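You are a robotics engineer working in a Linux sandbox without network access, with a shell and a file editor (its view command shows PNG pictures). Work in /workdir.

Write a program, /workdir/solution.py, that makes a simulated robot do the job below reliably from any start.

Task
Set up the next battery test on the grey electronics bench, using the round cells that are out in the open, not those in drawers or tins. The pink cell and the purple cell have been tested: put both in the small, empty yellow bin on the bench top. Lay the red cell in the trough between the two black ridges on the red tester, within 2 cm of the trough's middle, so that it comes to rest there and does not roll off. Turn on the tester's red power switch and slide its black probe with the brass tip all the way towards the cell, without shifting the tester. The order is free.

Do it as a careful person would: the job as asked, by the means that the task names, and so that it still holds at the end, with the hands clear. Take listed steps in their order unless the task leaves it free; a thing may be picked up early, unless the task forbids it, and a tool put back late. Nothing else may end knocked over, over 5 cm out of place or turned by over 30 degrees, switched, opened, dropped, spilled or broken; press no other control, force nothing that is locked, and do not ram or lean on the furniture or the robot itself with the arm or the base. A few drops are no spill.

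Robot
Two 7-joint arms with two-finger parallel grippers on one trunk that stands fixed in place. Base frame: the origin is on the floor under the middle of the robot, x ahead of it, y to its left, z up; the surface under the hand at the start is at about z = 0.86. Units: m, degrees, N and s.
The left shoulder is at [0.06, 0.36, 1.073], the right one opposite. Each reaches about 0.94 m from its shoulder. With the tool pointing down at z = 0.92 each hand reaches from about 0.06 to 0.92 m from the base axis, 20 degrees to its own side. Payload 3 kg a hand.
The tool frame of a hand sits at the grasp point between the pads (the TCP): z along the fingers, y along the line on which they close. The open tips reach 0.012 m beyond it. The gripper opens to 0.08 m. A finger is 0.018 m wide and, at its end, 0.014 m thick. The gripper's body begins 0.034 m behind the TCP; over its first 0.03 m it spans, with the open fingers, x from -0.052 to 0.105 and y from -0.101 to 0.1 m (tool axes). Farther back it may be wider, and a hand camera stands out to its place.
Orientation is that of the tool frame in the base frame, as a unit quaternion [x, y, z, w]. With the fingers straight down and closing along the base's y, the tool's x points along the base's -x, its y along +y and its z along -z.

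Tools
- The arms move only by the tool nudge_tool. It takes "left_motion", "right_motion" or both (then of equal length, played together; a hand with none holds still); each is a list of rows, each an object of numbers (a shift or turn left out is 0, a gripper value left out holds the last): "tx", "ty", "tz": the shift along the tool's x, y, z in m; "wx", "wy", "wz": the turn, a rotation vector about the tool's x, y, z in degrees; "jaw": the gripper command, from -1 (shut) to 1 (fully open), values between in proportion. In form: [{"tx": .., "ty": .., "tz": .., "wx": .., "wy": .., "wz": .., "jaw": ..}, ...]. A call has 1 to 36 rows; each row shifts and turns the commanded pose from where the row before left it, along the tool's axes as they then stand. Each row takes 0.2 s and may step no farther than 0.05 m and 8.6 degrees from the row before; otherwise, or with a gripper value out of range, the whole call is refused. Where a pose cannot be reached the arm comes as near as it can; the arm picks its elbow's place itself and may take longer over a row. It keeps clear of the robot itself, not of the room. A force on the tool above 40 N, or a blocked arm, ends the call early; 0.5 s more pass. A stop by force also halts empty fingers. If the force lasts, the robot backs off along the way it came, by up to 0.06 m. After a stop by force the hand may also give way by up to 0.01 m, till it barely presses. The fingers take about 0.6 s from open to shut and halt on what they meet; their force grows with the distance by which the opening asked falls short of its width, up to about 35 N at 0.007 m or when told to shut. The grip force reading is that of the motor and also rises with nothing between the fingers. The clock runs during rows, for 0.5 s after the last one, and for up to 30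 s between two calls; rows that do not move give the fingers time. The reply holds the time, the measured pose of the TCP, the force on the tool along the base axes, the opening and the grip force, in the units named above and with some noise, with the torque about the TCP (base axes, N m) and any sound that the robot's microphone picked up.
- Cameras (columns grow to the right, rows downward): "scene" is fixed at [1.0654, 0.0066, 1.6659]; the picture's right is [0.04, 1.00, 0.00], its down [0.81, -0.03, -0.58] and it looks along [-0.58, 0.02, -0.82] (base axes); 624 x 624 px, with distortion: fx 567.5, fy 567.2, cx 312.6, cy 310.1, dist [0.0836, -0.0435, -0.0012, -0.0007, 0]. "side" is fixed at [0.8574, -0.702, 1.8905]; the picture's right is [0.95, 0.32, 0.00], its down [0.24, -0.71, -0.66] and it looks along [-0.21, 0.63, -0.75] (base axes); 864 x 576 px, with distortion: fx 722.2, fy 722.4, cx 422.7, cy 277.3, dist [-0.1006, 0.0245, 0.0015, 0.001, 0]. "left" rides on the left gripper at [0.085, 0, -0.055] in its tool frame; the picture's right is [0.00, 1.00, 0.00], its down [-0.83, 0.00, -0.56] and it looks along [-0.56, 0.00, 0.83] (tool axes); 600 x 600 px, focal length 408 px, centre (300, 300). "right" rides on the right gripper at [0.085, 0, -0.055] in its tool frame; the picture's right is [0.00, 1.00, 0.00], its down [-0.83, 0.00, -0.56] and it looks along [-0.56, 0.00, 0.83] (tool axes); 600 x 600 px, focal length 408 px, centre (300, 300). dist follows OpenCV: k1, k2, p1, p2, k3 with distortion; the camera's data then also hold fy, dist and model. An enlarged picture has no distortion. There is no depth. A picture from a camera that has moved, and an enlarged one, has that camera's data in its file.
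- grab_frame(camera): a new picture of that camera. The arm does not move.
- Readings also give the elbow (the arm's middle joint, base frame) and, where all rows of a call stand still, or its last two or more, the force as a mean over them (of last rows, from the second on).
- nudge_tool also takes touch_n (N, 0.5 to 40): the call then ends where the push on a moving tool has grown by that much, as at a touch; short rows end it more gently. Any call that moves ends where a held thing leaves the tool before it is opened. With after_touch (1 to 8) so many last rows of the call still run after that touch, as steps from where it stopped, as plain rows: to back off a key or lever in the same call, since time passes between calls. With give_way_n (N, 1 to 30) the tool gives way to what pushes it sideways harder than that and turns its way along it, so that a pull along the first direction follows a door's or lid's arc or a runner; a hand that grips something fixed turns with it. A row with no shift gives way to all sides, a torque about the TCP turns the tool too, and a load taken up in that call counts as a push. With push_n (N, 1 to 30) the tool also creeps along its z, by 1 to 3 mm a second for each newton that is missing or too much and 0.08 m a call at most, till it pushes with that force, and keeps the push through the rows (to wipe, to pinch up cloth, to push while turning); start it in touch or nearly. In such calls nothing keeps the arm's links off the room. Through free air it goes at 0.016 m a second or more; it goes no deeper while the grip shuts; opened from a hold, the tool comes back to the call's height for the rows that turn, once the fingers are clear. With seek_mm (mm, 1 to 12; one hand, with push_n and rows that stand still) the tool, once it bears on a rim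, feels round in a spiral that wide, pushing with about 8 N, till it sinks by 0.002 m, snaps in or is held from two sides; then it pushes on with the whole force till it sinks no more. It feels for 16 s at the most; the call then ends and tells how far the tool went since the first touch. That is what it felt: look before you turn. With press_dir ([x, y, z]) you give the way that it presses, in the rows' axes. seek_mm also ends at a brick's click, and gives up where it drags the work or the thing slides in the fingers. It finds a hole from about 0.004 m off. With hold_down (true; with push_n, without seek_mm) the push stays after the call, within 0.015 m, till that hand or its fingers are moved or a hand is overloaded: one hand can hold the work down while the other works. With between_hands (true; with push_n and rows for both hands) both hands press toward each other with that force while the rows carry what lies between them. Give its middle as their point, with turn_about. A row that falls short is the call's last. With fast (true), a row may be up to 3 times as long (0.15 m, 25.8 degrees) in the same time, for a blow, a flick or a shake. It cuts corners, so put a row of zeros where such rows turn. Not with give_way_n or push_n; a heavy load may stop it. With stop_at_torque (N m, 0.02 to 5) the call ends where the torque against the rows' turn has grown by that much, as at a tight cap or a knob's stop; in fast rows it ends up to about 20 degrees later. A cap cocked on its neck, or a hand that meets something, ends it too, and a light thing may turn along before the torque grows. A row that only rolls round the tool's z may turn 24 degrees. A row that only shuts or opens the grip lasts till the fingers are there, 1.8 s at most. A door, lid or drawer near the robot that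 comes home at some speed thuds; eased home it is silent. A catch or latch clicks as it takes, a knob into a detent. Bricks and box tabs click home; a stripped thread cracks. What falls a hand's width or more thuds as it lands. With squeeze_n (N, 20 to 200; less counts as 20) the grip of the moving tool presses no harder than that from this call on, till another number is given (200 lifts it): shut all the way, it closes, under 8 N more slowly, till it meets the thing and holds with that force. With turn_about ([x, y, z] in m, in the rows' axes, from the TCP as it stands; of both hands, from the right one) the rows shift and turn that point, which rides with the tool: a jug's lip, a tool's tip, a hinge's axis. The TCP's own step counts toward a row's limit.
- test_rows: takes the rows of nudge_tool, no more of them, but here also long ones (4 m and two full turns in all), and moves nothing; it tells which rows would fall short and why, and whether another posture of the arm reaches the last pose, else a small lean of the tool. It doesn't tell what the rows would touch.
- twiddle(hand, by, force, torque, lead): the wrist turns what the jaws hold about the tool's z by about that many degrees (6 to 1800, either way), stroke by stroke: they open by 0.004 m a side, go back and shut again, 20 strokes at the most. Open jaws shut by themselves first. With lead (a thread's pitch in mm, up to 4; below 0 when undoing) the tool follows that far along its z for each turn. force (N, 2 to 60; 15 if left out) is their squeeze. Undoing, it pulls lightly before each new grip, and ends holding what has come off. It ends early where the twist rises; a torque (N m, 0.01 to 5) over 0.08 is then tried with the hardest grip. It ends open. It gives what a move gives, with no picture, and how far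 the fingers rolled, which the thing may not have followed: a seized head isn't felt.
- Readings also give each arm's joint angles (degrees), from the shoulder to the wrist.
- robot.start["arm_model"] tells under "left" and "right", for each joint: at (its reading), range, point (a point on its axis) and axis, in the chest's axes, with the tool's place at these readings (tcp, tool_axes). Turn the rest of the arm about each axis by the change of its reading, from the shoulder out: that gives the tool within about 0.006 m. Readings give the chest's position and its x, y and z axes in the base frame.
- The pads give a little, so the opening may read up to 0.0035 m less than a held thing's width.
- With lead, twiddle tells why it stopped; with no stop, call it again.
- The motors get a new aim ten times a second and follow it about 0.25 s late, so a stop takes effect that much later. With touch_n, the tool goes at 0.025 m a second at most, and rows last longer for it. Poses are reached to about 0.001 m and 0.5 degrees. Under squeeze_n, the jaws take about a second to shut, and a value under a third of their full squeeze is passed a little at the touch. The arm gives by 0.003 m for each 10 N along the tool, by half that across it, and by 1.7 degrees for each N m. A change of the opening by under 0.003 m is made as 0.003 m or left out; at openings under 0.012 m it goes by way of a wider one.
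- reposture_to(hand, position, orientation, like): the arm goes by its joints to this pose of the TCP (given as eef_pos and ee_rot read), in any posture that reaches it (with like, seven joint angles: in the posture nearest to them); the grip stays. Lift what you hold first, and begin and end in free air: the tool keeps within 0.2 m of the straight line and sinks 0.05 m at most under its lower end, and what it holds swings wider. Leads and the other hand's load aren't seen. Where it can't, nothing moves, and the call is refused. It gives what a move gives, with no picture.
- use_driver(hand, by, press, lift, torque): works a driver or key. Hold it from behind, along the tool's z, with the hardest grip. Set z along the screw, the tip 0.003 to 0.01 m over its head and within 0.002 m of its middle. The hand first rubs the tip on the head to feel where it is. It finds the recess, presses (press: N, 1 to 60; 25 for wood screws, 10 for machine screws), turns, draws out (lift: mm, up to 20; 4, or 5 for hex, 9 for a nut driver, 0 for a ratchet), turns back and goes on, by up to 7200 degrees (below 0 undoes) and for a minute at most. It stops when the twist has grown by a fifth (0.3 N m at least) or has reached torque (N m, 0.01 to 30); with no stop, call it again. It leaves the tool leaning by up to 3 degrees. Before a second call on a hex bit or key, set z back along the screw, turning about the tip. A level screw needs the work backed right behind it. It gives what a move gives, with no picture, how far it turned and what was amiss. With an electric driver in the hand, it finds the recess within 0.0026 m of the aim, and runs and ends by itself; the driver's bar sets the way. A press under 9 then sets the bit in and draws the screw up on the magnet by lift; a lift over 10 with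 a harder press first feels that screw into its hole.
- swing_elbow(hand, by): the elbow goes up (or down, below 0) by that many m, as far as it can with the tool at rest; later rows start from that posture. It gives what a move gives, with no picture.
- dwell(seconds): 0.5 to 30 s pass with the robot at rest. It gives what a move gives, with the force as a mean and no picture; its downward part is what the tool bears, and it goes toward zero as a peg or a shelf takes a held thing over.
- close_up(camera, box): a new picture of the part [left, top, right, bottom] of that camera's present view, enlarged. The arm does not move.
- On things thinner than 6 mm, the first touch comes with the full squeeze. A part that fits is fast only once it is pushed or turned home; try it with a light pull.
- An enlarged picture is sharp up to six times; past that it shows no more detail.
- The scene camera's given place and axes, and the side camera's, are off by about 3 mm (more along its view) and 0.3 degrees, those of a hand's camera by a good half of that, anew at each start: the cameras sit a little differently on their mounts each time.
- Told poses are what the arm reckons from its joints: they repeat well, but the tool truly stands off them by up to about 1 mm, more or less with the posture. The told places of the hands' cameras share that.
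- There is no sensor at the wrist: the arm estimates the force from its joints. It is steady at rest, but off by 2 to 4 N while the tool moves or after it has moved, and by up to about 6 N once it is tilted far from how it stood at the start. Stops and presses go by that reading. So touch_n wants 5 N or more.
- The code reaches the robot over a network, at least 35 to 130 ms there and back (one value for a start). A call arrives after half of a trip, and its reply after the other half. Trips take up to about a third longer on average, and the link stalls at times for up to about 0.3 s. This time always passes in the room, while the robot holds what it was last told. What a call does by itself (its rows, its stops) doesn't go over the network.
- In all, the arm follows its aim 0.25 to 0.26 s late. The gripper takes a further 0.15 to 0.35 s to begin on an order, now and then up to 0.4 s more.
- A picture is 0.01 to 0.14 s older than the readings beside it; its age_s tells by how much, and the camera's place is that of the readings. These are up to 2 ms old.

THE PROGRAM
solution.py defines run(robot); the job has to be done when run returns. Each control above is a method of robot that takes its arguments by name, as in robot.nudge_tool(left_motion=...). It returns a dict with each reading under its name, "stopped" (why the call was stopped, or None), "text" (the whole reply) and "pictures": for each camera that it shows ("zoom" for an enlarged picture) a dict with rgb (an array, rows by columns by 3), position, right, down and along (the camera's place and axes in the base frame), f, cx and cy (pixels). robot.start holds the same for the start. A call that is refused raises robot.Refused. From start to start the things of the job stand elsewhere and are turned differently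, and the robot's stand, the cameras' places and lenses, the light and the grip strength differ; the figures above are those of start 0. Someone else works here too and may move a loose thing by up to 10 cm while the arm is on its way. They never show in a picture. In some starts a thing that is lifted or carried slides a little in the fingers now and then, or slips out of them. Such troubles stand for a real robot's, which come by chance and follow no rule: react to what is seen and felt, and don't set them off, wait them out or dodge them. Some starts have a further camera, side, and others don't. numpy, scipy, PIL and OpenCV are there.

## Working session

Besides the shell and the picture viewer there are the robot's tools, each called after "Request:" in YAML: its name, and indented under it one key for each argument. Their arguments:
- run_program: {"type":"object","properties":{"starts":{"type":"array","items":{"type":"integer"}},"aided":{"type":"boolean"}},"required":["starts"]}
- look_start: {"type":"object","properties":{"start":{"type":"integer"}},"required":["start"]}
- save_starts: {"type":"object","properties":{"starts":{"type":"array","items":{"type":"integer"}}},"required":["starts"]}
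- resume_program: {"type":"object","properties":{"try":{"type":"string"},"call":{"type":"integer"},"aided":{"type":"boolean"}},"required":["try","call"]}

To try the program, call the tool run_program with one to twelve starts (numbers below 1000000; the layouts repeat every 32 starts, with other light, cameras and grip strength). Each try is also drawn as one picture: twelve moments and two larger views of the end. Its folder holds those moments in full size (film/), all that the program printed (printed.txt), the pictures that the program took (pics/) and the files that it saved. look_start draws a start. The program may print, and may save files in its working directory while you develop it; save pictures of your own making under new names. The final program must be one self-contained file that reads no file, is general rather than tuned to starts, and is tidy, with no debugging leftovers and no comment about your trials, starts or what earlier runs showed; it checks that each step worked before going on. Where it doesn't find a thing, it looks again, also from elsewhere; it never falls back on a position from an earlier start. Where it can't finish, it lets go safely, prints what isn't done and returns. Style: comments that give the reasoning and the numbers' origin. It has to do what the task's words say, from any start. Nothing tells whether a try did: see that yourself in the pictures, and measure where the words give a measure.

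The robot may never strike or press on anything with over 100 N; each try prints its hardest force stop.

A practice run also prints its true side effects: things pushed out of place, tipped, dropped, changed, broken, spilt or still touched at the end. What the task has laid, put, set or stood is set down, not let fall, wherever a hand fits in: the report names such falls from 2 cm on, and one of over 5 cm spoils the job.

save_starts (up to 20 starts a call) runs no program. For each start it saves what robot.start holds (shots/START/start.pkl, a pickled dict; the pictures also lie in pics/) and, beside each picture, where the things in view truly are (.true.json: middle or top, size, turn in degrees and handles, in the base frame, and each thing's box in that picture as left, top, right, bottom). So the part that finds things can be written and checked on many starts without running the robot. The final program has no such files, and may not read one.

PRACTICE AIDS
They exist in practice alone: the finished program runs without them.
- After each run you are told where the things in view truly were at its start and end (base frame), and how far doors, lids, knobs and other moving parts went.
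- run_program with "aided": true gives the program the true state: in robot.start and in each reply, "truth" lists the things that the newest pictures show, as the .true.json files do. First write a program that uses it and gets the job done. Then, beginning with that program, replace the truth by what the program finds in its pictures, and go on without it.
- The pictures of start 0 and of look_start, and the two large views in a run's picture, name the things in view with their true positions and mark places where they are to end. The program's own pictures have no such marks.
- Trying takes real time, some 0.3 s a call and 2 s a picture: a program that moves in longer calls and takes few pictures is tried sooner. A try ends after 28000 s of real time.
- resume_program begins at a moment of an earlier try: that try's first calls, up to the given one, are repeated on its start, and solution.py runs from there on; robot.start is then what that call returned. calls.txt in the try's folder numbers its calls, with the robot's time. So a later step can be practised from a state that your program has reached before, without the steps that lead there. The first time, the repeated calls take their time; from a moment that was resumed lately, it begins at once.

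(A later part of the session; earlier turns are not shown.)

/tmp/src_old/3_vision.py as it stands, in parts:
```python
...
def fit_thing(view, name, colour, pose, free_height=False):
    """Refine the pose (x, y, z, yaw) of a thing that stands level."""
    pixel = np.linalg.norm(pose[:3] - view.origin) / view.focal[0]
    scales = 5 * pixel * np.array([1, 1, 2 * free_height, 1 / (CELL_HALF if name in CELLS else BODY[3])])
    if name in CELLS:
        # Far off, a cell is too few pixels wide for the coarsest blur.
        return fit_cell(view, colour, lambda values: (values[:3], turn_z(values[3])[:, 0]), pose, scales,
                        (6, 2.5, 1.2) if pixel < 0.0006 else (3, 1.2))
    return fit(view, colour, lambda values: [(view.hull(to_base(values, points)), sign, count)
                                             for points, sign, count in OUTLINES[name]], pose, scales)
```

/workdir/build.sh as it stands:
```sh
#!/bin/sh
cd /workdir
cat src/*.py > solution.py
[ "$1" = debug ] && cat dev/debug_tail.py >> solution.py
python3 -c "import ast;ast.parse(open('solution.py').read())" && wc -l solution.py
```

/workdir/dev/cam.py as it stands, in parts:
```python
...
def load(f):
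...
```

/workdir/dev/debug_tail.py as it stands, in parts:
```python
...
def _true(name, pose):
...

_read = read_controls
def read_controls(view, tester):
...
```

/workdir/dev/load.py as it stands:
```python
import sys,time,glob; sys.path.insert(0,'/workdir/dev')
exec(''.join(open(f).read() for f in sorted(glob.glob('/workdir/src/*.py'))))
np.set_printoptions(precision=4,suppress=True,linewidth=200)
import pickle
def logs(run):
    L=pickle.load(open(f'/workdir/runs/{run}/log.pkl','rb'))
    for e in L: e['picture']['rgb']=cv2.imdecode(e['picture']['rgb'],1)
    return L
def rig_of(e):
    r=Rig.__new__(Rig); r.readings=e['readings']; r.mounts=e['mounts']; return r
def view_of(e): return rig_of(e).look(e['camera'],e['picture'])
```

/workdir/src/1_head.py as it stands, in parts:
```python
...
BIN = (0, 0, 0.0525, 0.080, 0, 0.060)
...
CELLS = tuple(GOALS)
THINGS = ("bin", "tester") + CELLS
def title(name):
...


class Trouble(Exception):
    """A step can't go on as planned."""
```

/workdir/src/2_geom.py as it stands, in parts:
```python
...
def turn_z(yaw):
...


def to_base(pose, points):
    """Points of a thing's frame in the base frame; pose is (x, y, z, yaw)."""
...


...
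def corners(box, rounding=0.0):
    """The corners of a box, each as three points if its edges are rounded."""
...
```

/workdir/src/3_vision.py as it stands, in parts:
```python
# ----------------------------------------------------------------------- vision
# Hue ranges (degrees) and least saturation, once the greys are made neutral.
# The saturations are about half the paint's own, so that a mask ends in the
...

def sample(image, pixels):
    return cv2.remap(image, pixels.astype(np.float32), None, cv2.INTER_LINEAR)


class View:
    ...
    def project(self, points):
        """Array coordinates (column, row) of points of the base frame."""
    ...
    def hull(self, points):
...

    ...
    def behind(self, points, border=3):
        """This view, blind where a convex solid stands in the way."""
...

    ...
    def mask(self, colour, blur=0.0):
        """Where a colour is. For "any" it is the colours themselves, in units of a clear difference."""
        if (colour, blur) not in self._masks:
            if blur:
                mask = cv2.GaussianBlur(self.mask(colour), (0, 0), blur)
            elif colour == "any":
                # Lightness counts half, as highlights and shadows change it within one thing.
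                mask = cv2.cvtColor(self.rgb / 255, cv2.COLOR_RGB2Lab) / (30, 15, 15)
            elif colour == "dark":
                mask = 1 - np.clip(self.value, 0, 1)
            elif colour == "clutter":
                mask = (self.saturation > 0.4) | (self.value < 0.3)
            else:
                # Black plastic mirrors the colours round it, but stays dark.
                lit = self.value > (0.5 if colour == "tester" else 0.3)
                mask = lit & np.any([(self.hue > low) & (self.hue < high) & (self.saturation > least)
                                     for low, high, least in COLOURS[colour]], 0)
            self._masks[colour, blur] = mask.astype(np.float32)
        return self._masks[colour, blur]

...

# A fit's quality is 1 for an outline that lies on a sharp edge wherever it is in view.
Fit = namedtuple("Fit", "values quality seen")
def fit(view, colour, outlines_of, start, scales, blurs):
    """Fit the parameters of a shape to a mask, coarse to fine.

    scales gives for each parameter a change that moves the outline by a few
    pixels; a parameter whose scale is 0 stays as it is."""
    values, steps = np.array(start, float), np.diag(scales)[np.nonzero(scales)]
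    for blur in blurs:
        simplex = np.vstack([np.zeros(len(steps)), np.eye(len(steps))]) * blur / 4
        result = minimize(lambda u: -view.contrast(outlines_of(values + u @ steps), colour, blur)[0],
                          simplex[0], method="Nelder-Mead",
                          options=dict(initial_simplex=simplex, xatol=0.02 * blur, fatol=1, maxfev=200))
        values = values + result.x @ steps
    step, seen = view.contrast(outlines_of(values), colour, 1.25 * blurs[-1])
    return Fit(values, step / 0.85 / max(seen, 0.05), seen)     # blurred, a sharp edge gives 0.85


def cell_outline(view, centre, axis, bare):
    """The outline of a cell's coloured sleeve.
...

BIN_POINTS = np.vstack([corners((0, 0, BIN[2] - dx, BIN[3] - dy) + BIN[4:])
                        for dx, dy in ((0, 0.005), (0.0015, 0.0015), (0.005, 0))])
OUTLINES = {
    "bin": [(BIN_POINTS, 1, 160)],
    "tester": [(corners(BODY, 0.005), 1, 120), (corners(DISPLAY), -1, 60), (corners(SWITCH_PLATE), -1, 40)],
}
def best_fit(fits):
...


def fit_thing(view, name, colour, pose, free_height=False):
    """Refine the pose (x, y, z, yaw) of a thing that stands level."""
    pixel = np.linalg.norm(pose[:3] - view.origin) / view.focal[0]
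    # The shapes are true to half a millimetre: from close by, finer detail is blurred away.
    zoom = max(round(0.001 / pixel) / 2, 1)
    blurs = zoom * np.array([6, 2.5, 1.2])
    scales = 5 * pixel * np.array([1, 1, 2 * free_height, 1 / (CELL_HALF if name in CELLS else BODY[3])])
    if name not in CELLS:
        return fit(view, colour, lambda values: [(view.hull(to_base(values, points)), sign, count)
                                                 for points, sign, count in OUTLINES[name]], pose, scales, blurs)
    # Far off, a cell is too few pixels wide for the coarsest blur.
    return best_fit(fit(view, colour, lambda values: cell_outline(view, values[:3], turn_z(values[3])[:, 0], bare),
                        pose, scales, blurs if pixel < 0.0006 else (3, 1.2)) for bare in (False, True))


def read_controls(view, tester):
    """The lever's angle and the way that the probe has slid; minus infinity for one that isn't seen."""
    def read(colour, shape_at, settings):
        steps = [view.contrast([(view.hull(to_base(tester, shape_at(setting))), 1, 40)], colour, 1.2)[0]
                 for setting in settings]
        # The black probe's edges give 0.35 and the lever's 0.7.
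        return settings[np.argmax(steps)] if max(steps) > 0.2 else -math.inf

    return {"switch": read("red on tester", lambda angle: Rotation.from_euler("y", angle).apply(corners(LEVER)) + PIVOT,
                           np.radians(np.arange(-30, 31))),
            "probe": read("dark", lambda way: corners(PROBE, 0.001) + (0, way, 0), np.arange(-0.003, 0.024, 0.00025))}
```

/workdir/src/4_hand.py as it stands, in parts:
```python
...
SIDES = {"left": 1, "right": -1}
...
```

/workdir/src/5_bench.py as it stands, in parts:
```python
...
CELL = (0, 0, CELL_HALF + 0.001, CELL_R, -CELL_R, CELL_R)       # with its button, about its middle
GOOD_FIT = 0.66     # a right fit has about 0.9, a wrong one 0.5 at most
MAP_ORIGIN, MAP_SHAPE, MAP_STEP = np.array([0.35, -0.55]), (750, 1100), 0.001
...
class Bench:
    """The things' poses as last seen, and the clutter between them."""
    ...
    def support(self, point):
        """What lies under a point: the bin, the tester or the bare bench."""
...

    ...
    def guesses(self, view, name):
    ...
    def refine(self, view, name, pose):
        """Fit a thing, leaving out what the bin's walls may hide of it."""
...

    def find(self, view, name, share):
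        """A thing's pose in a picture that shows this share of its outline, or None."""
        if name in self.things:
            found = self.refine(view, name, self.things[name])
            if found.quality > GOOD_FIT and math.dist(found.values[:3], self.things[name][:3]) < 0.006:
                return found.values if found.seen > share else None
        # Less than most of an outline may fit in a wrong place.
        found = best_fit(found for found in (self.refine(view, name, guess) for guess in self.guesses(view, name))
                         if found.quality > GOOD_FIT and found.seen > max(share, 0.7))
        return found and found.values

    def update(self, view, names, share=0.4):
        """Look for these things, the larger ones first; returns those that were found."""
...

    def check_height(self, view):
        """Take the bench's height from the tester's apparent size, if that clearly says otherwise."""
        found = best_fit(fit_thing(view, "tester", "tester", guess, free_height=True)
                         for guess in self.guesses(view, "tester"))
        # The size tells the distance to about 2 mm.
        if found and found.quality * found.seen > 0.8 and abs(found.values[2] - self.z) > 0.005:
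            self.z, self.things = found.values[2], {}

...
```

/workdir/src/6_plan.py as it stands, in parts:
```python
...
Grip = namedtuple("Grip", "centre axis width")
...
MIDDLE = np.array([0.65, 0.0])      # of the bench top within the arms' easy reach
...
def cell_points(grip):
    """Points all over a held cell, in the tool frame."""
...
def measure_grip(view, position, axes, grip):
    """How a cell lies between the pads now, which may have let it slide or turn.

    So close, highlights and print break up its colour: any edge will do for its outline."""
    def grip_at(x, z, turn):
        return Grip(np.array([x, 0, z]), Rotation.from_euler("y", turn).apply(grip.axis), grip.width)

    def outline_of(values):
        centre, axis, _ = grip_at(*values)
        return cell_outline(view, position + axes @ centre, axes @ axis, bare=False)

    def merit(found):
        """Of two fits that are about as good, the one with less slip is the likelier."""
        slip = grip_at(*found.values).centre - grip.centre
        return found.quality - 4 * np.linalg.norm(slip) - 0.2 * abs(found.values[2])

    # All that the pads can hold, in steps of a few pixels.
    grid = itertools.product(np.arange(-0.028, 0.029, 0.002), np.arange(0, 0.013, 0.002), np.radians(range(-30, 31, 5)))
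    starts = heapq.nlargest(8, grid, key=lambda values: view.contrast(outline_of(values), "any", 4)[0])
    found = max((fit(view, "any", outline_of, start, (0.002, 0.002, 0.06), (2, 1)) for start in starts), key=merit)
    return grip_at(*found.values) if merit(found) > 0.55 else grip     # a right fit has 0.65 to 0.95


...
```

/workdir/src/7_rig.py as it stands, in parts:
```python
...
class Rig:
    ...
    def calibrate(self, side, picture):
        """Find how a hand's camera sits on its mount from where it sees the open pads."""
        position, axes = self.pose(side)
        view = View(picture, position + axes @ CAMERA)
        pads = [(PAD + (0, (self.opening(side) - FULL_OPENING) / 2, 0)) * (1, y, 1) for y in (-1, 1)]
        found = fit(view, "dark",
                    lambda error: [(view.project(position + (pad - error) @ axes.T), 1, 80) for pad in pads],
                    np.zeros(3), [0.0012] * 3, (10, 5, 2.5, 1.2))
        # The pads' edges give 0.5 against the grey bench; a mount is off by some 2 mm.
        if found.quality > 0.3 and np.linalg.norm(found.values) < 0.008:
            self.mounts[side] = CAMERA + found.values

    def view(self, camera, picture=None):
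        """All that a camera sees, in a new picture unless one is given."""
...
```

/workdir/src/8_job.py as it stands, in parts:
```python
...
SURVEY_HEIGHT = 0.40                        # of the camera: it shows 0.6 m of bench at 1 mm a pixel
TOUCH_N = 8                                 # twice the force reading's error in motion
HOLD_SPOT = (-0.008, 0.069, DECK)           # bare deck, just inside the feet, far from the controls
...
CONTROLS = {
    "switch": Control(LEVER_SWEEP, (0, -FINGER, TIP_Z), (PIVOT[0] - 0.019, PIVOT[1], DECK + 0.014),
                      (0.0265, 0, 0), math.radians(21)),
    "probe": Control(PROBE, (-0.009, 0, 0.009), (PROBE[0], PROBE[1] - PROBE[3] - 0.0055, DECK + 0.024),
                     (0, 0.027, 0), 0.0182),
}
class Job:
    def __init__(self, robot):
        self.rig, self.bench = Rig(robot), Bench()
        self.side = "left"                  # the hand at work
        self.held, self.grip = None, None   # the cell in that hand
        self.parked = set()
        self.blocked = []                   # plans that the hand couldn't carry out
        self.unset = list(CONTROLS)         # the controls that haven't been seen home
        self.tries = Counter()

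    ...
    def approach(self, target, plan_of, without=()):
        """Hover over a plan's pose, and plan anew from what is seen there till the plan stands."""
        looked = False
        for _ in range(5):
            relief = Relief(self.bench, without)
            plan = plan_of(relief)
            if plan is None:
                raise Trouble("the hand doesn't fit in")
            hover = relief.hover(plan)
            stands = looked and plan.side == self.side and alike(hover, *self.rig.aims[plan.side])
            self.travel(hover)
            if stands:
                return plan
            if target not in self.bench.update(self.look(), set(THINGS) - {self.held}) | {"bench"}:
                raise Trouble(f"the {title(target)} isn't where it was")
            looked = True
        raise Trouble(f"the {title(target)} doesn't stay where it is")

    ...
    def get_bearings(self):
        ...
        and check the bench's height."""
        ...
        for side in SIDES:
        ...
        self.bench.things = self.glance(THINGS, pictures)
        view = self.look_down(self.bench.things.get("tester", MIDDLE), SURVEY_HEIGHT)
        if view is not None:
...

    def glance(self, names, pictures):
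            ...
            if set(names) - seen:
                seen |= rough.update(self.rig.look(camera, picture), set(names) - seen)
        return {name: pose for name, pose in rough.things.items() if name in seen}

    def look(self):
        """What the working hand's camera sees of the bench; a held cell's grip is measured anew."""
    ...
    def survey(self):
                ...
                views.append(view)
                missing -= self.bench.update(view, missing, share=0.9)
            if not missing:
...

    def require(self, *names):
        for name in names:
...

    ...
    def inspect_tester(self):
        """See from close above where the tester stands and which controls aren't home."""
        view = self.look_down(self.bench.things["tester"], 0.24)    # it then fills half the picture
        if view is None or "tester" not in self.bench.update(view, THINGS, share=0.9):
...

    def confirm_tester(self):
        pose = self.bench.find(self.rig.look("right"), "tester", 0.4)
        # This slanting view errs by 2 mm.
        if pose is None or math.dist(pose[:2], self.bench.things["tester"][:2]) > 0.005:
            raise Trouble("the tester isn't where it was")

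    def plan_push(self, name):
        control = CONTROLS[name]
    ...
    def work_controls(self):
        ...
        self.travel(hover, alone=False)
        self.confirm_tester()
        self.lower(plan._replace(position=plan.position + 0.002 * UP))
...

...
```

```bash
cd /workdir && python3 - <<'EOF'
def sub(path, old, new):
    s=open(path).read()
    assert s.count(old)==1, (path, old[:60], s.count(old))
    open(path,'w').write(s.replace(old,new))
p='src/3_vision.py'
sub(p,"# A fit's quality is 1 for an outline that lies on a sharp edge wherever it is in view.","# A fit's quality nears 1 for an outline that lies on a sharp edge wherever it is in view.")
sub(p,"    return Fit(values, step / 0.85 / max(seen, 0.05), seen)     # blurred, a sharp edge gives 0.85","    return Fit(values, step / max(seen, 0.05), seen)")
sub(p,'''BIN_POINTS = np.vstack([corners((0, 0, BIN[2] - dx, BIN[3] - dy) + BIN[4:])
''','''# The bin's upright corners are rounded by 5 mm, and its rim by 1 mm.
BIN_POINTS = np.vstack([corners((0, 0, BIN[2] - dx, BIN[3] - dy, 0, BIN[5] - 0.001))
''')
s=open(p).read()
a=s.index('    if name not in CELLS:\n        return fit(view'); b=s.index('def read_controls')
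s=s[:a]+'''    if name in CELLS:
        shapes = [lambda values, bare=bare: cell_outline(view, values[:3], turn_z(values[3])[:, 0], bare)
                  for bare in (False, True)]
        blurs = blurs if pixel < 0.0006 else (3, 1.2)       # far off, a cell is only a few pixels wide
    else:
        shapes = [lambda values: [(view.hull(to_base(values, points)), sign, count)
                                  for points, sign, count in OUTLINES[name]]]
    fits = []
    for shape in shapes:
        # The colour tells what it is, but shade and reflections fray its mask: any edge tells best where.
        rough = fit(view, colour, shape, pose, scales, blurs)
        fine = fit(view, "any", shape, rough.values, scales, blurs[-1:])
        fits.append(fine._replace(quality=(rough.quality + fine.quality) / 2))
    return best_fit(fits)


'''+s[b:]
open(p,'w').write(s)
sub('src/7_rig.py',"""        # The pads' edges give 0.5 against the grey bench; a mount is off by some 2 mm.
        if found.quality > 0.3 and""","""        # The pads' edges give 0.4 against the grey bench; a mount is off by some 2 mm.
        if found.quality > 0.25 and""")
sub('src/6_plan.py',"> 0.55 else grip     # a right fit has 0.65 to 0.95","> 0.47 else grip     # a right fit has 0.55 to 0.8")
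EOF
cat > dev/t_q.py <<'EOF'
# quality of right and wrong fits, on run logs
exec(open('/workdir/dev/load.py').read())
def tpose(e,name,pose):
    key={"bin":("bin",),"tester":("cell tester",)}.get(name,("lithium cell",))
    ts=[t for t in e['truth'] or [] if t['name'] in key]
    if not ts: return None
    t=min(ts,key=lambda t:np.linalg.norm(np.array(t.get("centre",t.get("top")))[:2]-pose[:2]))
    return np.array(t.get("centre",t.get("top")))[:2],math.radians(t.get('yaw',0))
out=[]
rng=np.random.default_rng(1)
for run in sys.argv[2:]:
    things={}
    for e in logs(run):
        h=e['camera']
        if h not in SIDES or 'push' in e['why']: continue
        v=view_of(e); things.update(e['things']); r=rig_of(e)
        if e['held']:
            p,R=r.pose(h); g=measure_grip(r.view(h,e['picture']),p,R,Grip(*e['held'][1])); v=v.behind(p+cell_points(g)@R.T); things.pop(e['held'][0],None)
        b=Bench(things=things); kind='top' if 'look_down' in e['why'] else 'hover'
        if kind=='top': b.update(v,set(THINGS)-{e['held'] and e['held'][0]},0.9); things.update(b.things)
        for n,pose in b.things.items():
            t=tpose(e,n,pose)
            if t is None or math.dist(t[0],pose[:2])>0.01: continue
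            sup=b.support(pose[:3]) if n in CELLS else ''
            f=b.refine(v,n,pose); d=(f.values[:2]-t[0])*1000
            if n in CELLS: d=d@turn_z(pose[3])[:2,:2]
            if f.seen>0.4: out.append((kind,n,sup,'right',f.quality,f.seen,d,run,e['n']))
            for g in b.guesses(v,n):
                f=b.refine(v,n,g)
                wrong=math.dist(f.values[:2],t[0])>0.008 or abs(math.sin(f.values[3]-pose[3]))>0.2 or (n=='tester' and math.cos(f.values[3]-pose[3])<0)
                if wrong and f.seen>0.7: out.append((kind,n,sup,'wrongguess',f.quality,f.seen,(f.values[:2]-t[0])*1000,run,e['n']))
            for k in range(4):
                a=pose[3]+k*math.pi/2; q=pose+np.array([math.cos(a),math.sin(a),0,0])*rng.uniform(0.015,0.05)
                f=b.refine(v,n,q)
                if f.seen>0.4 and math.dist(f.values[:2],q[:2])<0.006: out.append((kind,n,sup,'moved',f.quality,f.seen,(f.values[:2]-t[0])*1000,run,e['n']))
pickle.dump(out,open(sys.argv[1],'wb'))
EOF
cat > dev/t_q2.py <<'EOF'
import pickle,sys,numpy as np,collections
np.set_printoptions(precision=2,suppress=True,linewidth=200)
G=collections.defaultdict(list)
for f in sys.argv[1:]:
    for o in pickle.load(open(f,'rb')): G[(o[3],o[0],o[1],o[2])].append(o)
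for k in sorted(G):
    L=sorted(G[k],key=lambda o:o[4]*(1 if k[0]=='right' else -1)); d=np.array([o[6] for o in L])
    print(*k,len(L),' '.join(f"{o[4]:.2f}({o[7][9:]}#{o[8]})" for o in L[:3]), f"med {np.median([o[4] for o in L]):.2f}", f"maxerr {np.abs(d).max(0)}" if k[0]=='right' else '')
EOF
(python3 dev/t_q.py /tmp/q1 007_start0 007_start12 &) ; time python3 dev/t_q.py /tmp/q2 007_start1 007_start17; sleep 2; python3 dev/t_q2.py /tmp/q1 /tmp/q2
```

```text
moved hover bin  14 0.57(0#12) 0.50(1#33) 0.49(17#10) med 0.38 
moved hover pink bench 3 0.07(17#5) 0.02(1#11) 0.01(0#5) med 0.02 
moved hover pink bin 4 0.07(0#36) 0.07(17#29) 0.05(1#33) med 0.06 
moved hover purple bench 7 0.45(12#10) 0.43(12#5) 0.03(1#26) med 0.02 
moved hover red bench 19 0.60(17#12) 0.43(1#26) 0.39(17#14) med 0.02 
moved hover tester  19 0.42(17#63) 0.41(12#5) 0.39(1#69) med 0.32 
moved top bin  8 0.49(0#33) 0.48(17#54) 0.43(1#56) med 0.34 
moved top pink bench 1 0.02(1#3) med 0.02 
moved top pink bin 6 0.57(1#39) 0.56(1#60) 0.42(17#54) med 0.27 
moved top purple bench 2 0.04(1#9) 0.01(0#3) med 0.02 
moved top purple bin 4 0.48(1#39) 0.19(17#54) 0.04(17#52) med 0.12 
moved top red bench 2 0.02(1#9) 0.01(17#20) med 0.01 
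moved top red tester 3 0.30(17#79) 0.22(0#50) 0.02(17#79) med 0.22 
moved top tester  16 0.43(17#79) 0.43(0#73) 0.42(1#62) med 0.31 
right hover bin  15 0.70(17#37) 0.70(17#12) 0.71(1#18) med 0.75 maxerr [3.16 2.23]
right hover pink bench 4 0.84(17#5) 0.84(0#5) 0.85(1#11) med 0.85 maxerr [1.8  1.88]
right hover pink bin 3 0.67(0#27) 0.74(1#33) 0.77(17#29) med 0.74 maxerr [4.24 1.18]
right hover purple bench 8 0.79(1#11) 0.80(1#16) 0.81(12#10) med 0.82 maxerr [3.02 0.49]
right hover purple bin 2 0.69(17#58) 0.74(17#63) med 0.72 maxerr [2.33 2.1 ]
right hover red bench 16 0.77(0#20) 0.79(17#37) 0.80(17#22) med 0.84 maxerr [5.22 1.77]
right hover red tester 6 0.69(17#58) 0.70(17#63) 0.72(0#54) med 0.73 maxerr [1.71 1.19]
right hover tester  15 0.76(17#5) 0.78(17#10) 0.79(12#29) med 0.79 maxerr [6.69 1.89]
right top bin  17 0.61(17#54) 0.74(1#56) 0.77(1#3) med 0.89 maxerr [4.69 1.99]
right top pink bench 5 0.84(1#9) 0.89(17#3) 0.90(0#3) med 0.90 maxerr [2.6  1.74]
right top pink bin 12 0.72(17#54) 0.79(0#18) 0.80(0#33) med 0.85 maxerr [2.44 1.86]
right top purple bench 9 0.88(0#18) 0.89(0#3) 0.89(17#20) med 0.89 maxerr [2.05 2.13]
right top purple bin 8 0.60(17#54) 0.74(0#33) 0.81(17#35) med 0.81 maxerr [1.63 1.43]
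right top red bench 12 0.89(1#24) 0.89(1#39) 0.89(17#35) med 0.91 maxerr [3.86 0.87]
right top red tester 10 0.74(1#56) 0.81(17#52) 0.83(1#62) med 0.85 maxerr [1.79 2.3 ]
right top tester  18 0.84(17#35) 0.85(17#52) 0.85(17#20) med 0.87 maxerr [1.63 0.71]
wrongguess hover bin  10 0.48(1#33) 0.44(17#14) 0.41(12#29) med 0.27 
wrongguess hover pink bin 1 0.57(0#27) med 0.57 
wrongguess hover red bench 9 0.66(17#5) 0.66(17#5) 0.56(1#33) med 0.41 
wrongguess hover red tester 8 0.61(0#54) 0.52(17#58) 0.37(0#54) med 0.37 
wrongguess hover tester  15 0.42(1#64) 0.39(1#69) 0.38(1#69) med 0.34 
wrongguess top bin  15 0.45(1#56) 0.42(0#33) 0.42(17#35) med 0.38 
wrongguess top red bench 5 0.58(0#33) 0.57(0#18) 0.55(17#20) med 0.55 
wrongguess top tester  18 0.62(17#79) 0.61(0#3) 0.61(0#33) med 0.59 
real	1m27.393s
user	1m26.301s
sys	0m0.520s
```

```bash
cd /workdir && python3 - <<'EOF'
def sub(path, old, new):
    s=open(path).read()
    assert s.count(old)==1, (path, old[:60], s.count(old))
    open(path,'w').write(s.replace(old,new))
p='src/5_bench.py'
s=open(p).read()
a=s.index('    def find(self'); b=s.index('    def check_height')
s=s[:a]+'''    def update(self, view, names, share=0.9):
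        """Look for these things, the larger ones first; returns those that were found.

        A pose is exact only if nearly all of the outline is in view."""
        seen = set()
        for name in (name for name in THINGS if name in names):
            poses = self.guesses(view, name) + ([self.things[name]] if name in self.things else [])
            fits = (self.refine(view, name, pose) for pose in poses)
            found = best_fit(found for found in fits if found.quality > GOOD_FIT and found.seen > share)
            if found:
                self.things[name] = found.values
                seen.add(name)
        return seen

    def confirms(self, view, name):
        """Whether a part of a thing, seen aslant, is still where it was; such a view errs by some 3 mm."""
        found = self.refine(view, name, self.things[name])
        return (found.quality > FAIR_FIT and found.seen > 0.35
                and math.dist(found.values[:2], self.things[name][:2]) < 0.007)

'''+s[b:]
s=s.replace('GOOD_FIT = 0.66     # a right fit has about 0.9, a wrong one 0.5 at most','''# A right fit has 0.75 to 0.9, or 0.7 from close by and aslant; wrong ones have up to 0.6.
GOOD_FIT, FAIR_FIT = 0.69, 0.62''')
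s=s.replace('found.quality * found.seen > 0.8 and','found.quality * found.seen > 0.78 and')
open(p,'w').write(s)
p='src/8_job.py'
sub(p,'''            if target not in self.bench.update(self.look(), set(THINGS) - {self.held}) | {"bench"}:
                raise Trouble(f"the {title(target)} isn't where it was")
''','''            view = self.look()
            seen = self.bench.update(view, set(THINGS) - {self.held})
            if target in THINGS and target not in seen:
                self.confirm(view, target)
''')
sub(p,'''    def confirm_tester(self):
        pose = self.bench.find(self.rig.look("right"), "tester", 0.4)
        # This slanting view errs by 2 mm.
        if pose is None or math.dist(pose[:2], self.bench.things["tester"][:2]) > 0.005:
            raise Trouble("the tester isn't where it was")

''','')
s=open(p).read().replace('self.confirm_tester()','self.confirm(self.rig.look("right"), "tester")').replace(', share=0.9)',')'); open(p,'w').write(s)
sub(p,'''    def require(self''','''    def confirm(self, view, name):
        if not self.bench.confirms(view, name):
            raise Trouble(f"the {title(name)} isn't where it was")

    def require(self''')
sub(p,'set(names) - seen)\n','set(names) - seen, share=0.6)\n')
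sub(p,'''self.bench.things.get("tester", MIDDLE), SURVEY_HEIGHT)''','''self.bench.things.get("tester", MIDDLE), CLOSE_HEIGHT)''')
sub(p,'''self.bench.things["tester"], 0.24)    # it then fills half the picture''','''self.bench.things["tester"], CLOSE_HEIGHT)''')
sub(p,'''TOUCH_N = 8 ''','''CLOSE_HEIGHT = 0.24                         # the tester then fills half the picture
TOUCH_N = 8 ''')
p='dev/debug_tail.py'
sub(p,'''_read = read_controls''','''_confirms = Bench.confirms
def _confirms_spy(self, view, name):
    f = self.refine(view, name, self.things[name])
    print(f"     confirm {name} q{f.quality:.2f} s{f.seen:.2f} d {((f.values - self.things[name])[:2] * 1000).round(1)} {_true(name, self.things[name])}")
    return _confirms(self, view, name)
Bench.confirms = _confirms_spy

_read = read_controls''')
EOF
cat > /tmp/h.py <<'EOF'
exec(open('/workdir/dev/load.py').read())
tiles=[]
for run,n in [('007_start0',33),('007_start1',39),('007_start17',35),('007_start17',54)]:
    things={}
    for e in logs(run):
        things.update(e['things'])
        if e['n']==n: break
    v=view_of(e); b=Bench(things=things); b.update(v,['bin']); T=b.things['bin']
    c=v.project(T[:3]); s=int(0.085*408/np.linalg.norm(v.origin-T[:3]))
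    def crop(a): return cv2.resize(cv2.getRectSubPix(np.ascontiguousarray(a),(2*s,2*s),tuple(map(float,c))),(380,380),interpolation=cv2.INTER_NEAREST)
    h=cv2.applyColorMap(np.clip((v.hue+100)/150*255,0,255).astype(np.uint8),cv2.COLORMAP_JET)
    m=np.dstack([v.mask('purple on bin'),v.mask('red on bin'),v.mask('pink on bin')]).astype(np.uint8)*255
    tiles.append(np.vstack([crop(e['picture']['rgb'][:,:,::-1]),crop(h),crop(m)]))
cv2.imwrite('/tmp/a.png',np.hstack(tiles))
EOF
python3 /tmp/h.py
```

```text
(no output)
```

View /tmp/a.png

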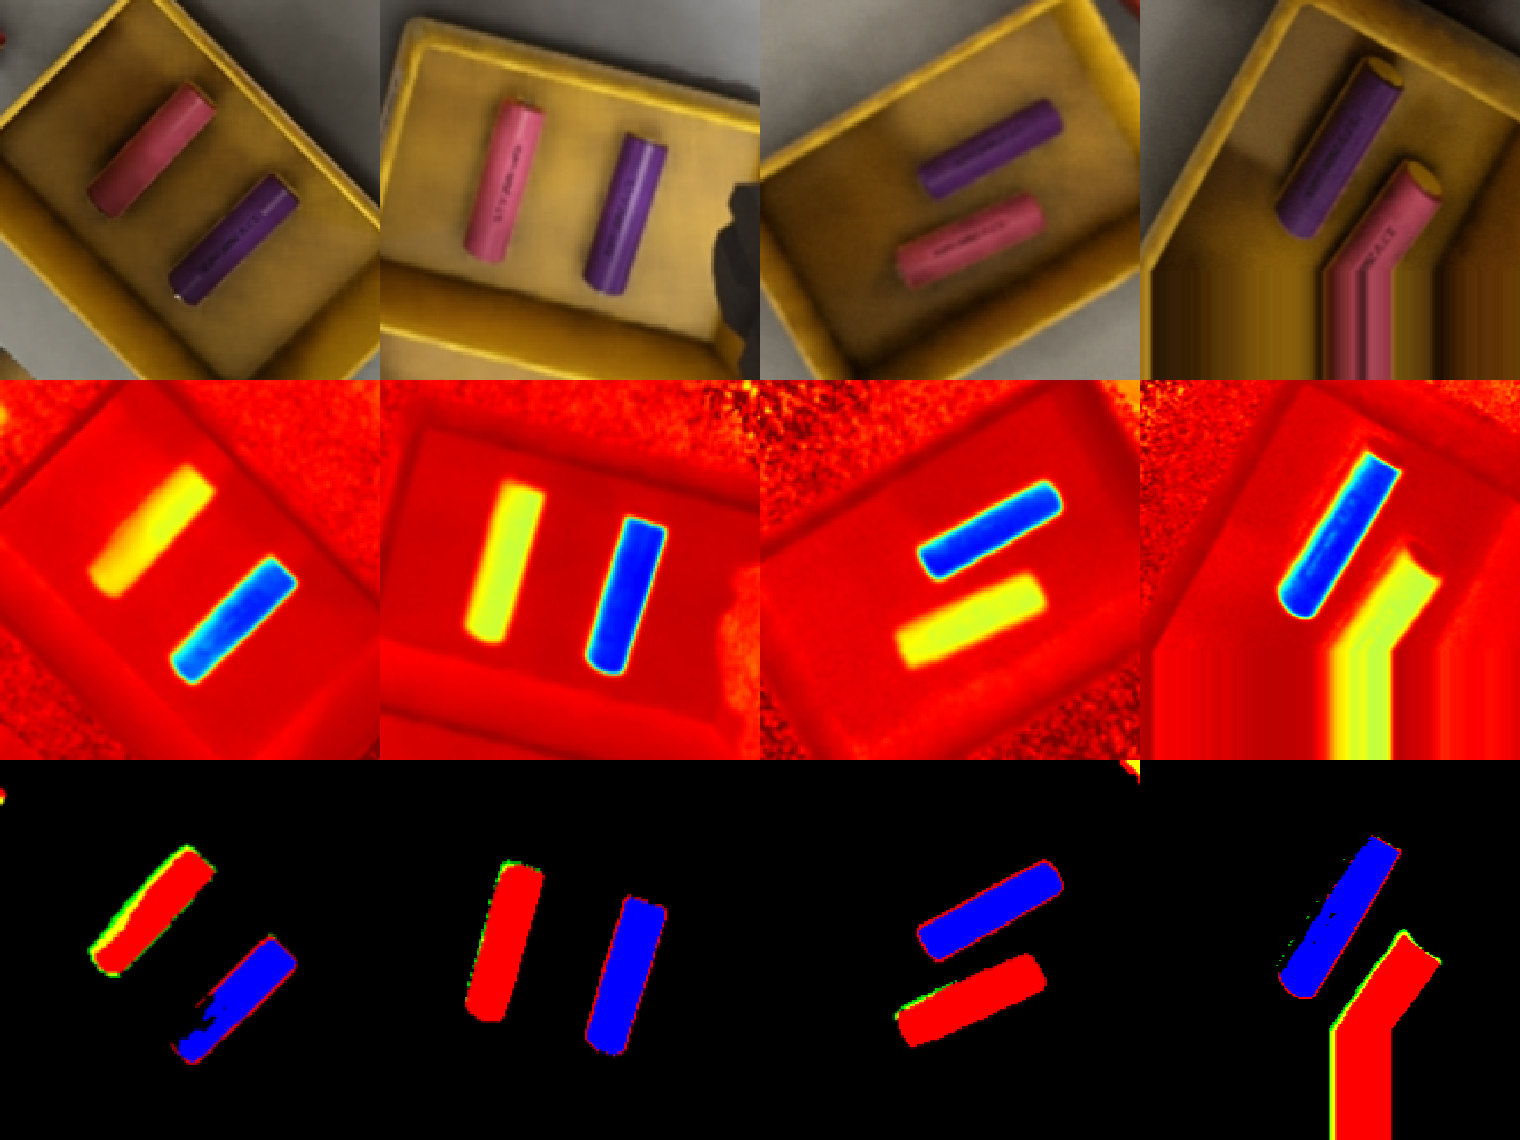

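```bash
cd /workdir && python3 - <<'EOF'
def sub(path, old, new):
    s=open(path).read()
    assert s.count(old)==1, (path, old[:60], s.count(old))
    open(path,'w').write(s.replace(old,new))
p='src/3_vision.py'
s=open(p).read()
a=s.index('# Hue ranges'); b=s.index('def sample(')
s=s[:a]+'''# Hue ranges (degrees), least saturation and least brightness, once the bench's
# grey is made neutral and 1. The saturations are about half the paint's own, so
# that a mask ends in the middle of a blurred edge; the brightness keeps out black
# plastic that mirrors a colour. The red cell (hue 2) differs from the tester's
# case (9); the bin (44) differs from the floor (36), and where shade turns the
# bin browner it is more saturated than the floor (0.67). The glossy cells take
# on some of the colour of what they lie on, and the tester some of the cell's.
COLOURS = {
    "pink": [(-45, -9, 0.27, 0.3)],
    "purple": [(-110, -65, 0.30, 0.2)],
    "red": [(-7, 5.5, 0.42, 0.3)],
    "pink on bin": [(-28, 14, 0.27, 0.12)],
    "purple on bin": [(-110, -20, 0.15, 0.12)],
    "red on bin": [(4, 20, 0.75, 0.12)],
    "red on tester": [(-7, 4, 0.42, 0.3)],
    "tester": [(-7, 20, 0.42, 0.5)],
    "bin": [(39.5, 60, 0.45, 0.2), (28, 60, 0.80, 0.2)],
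}


'''+s[b:]
open(p,'w').write(s)
sub(p,'''                # Black plastic mirrors the colours round it, but stays dark.
                lit = self.value > (0.5 if colour == "tester" else 0.3)
                mask = lit & np.any([(self.hue > low) & (self.hue < high) & (self.saturation > least)
                                     for low, high, least in COLOURS[colour]], 0)
''','''                mask = np.any([(self.hue > low) & (self.hue < high) & (self.saturation > pale) & (self.value > dim)
                               for low, high, pale, dim in COLOURS[colour]], 0)
''')
sub(p,'quality=(rough.quality + fine.quality) / 2','quality=math.sqrt(max(rough.quality, 0) * fine.quality)')
EOF
(python3 dev/t_q.py /tmp/q1 007_start0 007_start12 &) ; python3 dev/t_q.py /tmp/q2 007_start1 007_start17; sleep 2; python3 dev/t_q2.py /tmp/q1 /tmp/q2
```

```text
moved hover bin  16 0.57(0#12) 0.51(17#10) 0.50(1#33) med 0.37 
moved hover pink bench 3 0.00(0#5) 0.00(1#11) 0.00(17#5) med 0.00 
moved hover pink bin 5 0.22(12#27) 0.00(1#33) 0.00(0#36) med 0.00 
moved hover purple bench 8 0.45(12#10) 0.43(12#5) 0.00(0#20) med 0.00 
moved hover red bench 20 0.60(17#12) 0.42(1#26) 0.39(17#14) med 0.00 
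moved hover tester  19 0.41(17#63) 0.40(12#5) 0.36(1#69) med 0.31 
moved top bin  7 0.45(17#54) 0.41(1#56) 0.35(17#20) med 0.29 
moved top pink bench 2 0.00(1#3) 0.00(1#9) med 0.00 
moved top pink bin 5 0.47(17#54) 0.40(1#39) 0.37(1#60) med 0.37 
moved top purple bench 2 0.00(0#3) 0.00(1#9) med 0.00 
moved top purple bin 4 0.00(1#39) 0.00(17#52) 0.00(17#54) med 0.00 
moved top red bench 2 0.00(1#9) 0.00(17#20) med 0.00 
moved top red tester 2 0.00(17#79) 0.00(17#79) med 0.00 
moved top tester  16 0.42(0#73) 0.42(17#79) 0.41(1#62) med 0.29 
right hover bin  15 0.68(17#12) 0.68(1#18) 0.69(17#37) med 0.74 maxerr [3.16 2.24]
right hover pink bench 4 0.84(17#5) 0.84(0#5) 0.85(1#11) med 0.84 maxerr [1.8  1.88]
right hover pink bin 3 0.65(0#27) 0.76(1#33) 0.77(17#29) med 0.76 maxerr [4.14 1.21]
right hover purple bench 8 0.78(1#11) 0.79(1#16) 0.80(12#10) med 0.81 maxerr [3.02 0.51]
right hover purple bin 2 0.66(17#58) 0.70(17#63) med 0.68 maxerr [2.27 2.1 ]
right hover red bench 16 0.75(0#20) 0.77(17#37) 0.79(17#22) med 0.83 maxerr [5.22 1.77]
right hover red tester 6 0.69(17#58) 0.70(17#63) 0.72(0#54) med 0.73 maxerr [1.71 1.19]
right hover tester  15 0.76(17#5) 0.77(17#10) 0.78(12#29) med 0.79 maxerr [6.69 1.89]
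right top bin  17 0.60(17#54) 0.73(1#56) 0.76(1#3) med 0.89 maxerr [4.69 1.99]
right top pink bench 5 0.83(1#9) 0.88(17#3) 0.89(0#3) med 0.89 maxerr [2.83 1.74]
right top pink bin 12 0.73(17#54) 0.80(0#18) 0.81(0#33) med 0.85 maxerr [2.58 1.83]
right top purple bench 9 0.88(0#18) 0.88(0#3) 0.89(17#20) med 0.89 maxerr [1.89 2.17]
right top purple bin 8 0.58(17#54) 0.79(0#33) 0.82(1#56) med 0.83 maxerr [1.5  1.42]
right top red bench 12 0.88(1#24) 0.88(1#39) 0.89(17#35) med 0.90 maxerr [3.86 0.87]
right top red tester 10 0.72(1#56) 0.80(17#52) 0.82(1#62) med 0.85 maxerr [1.79 2.3 ]
right top tester  18 0.83(17#35) 0.84(17#52) 0.84(17#20) med 0.86 maxerr [1.63 0.71]
wrongguess hover bin  10 0.43(17#14) 0.39(12#29) 0.33(0#27) med 0.22 
wrongguess hover pink bin 1 0.54(0#27) med 0.54 
wrongguess hover red bench 9 0.62(17#5) 0.61(17#5) 0.48(1#33) med 0.37 
wrongguess hover red tester 8 0.60(0#54) 0.52(17#58) 0.34(0#58) med 0.33 
wrongguess hover tester  15 0.39(1#64) 0.36(1#69) 0.36(1#69) med 0.31 
wrongguess top bin  15 0.44(1#56) 0.41(0#33) 0.41(17#35) med 0.37 
wrongguess top red bench 5 0.45(0#33) 0.43(0#18) 0.31(17#20) med 0.31 
wrongguess top tester  18 0.61(17#79) 0.60(0#3) 0.60(0#33) med 0.58 
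```

```bash
cd /workdir && python3 - <<'EOF'
def sub(path, old, new):
    s=open(path).read()
    assert s.count(old)==1, (path, old[:60], s.count(old))
    open(path,'w').write(s.replace(old,new))
p='src/8_job.py'
sub(p,'''        if not self.bench.confirms(view, name):
            raise Trouble(f"the {title(name)} isn't where it was")
''','''        """Check that a thing is still in its place. Where a survey has found it
        again after such a doubt, it is the view that is poor."""
        place = self.bench.things[name][:2]
        if not (self.bench.confirms(view, name) or any(math.dist(place, other) < 0.004 for other in self.doubted)):
            self.doubted.append(place)
            raise Trouble(f"the {title(name)} isn't where it was")
''')
sub(p,'''        self.unset = list(CONTROLS) ''','''        self.doubted = []                   # places where a close look missed a thing
        self.unset = list(CONTROLS) ''')
EOF
./build.sh debug
```

```text
1348 solution.py
```

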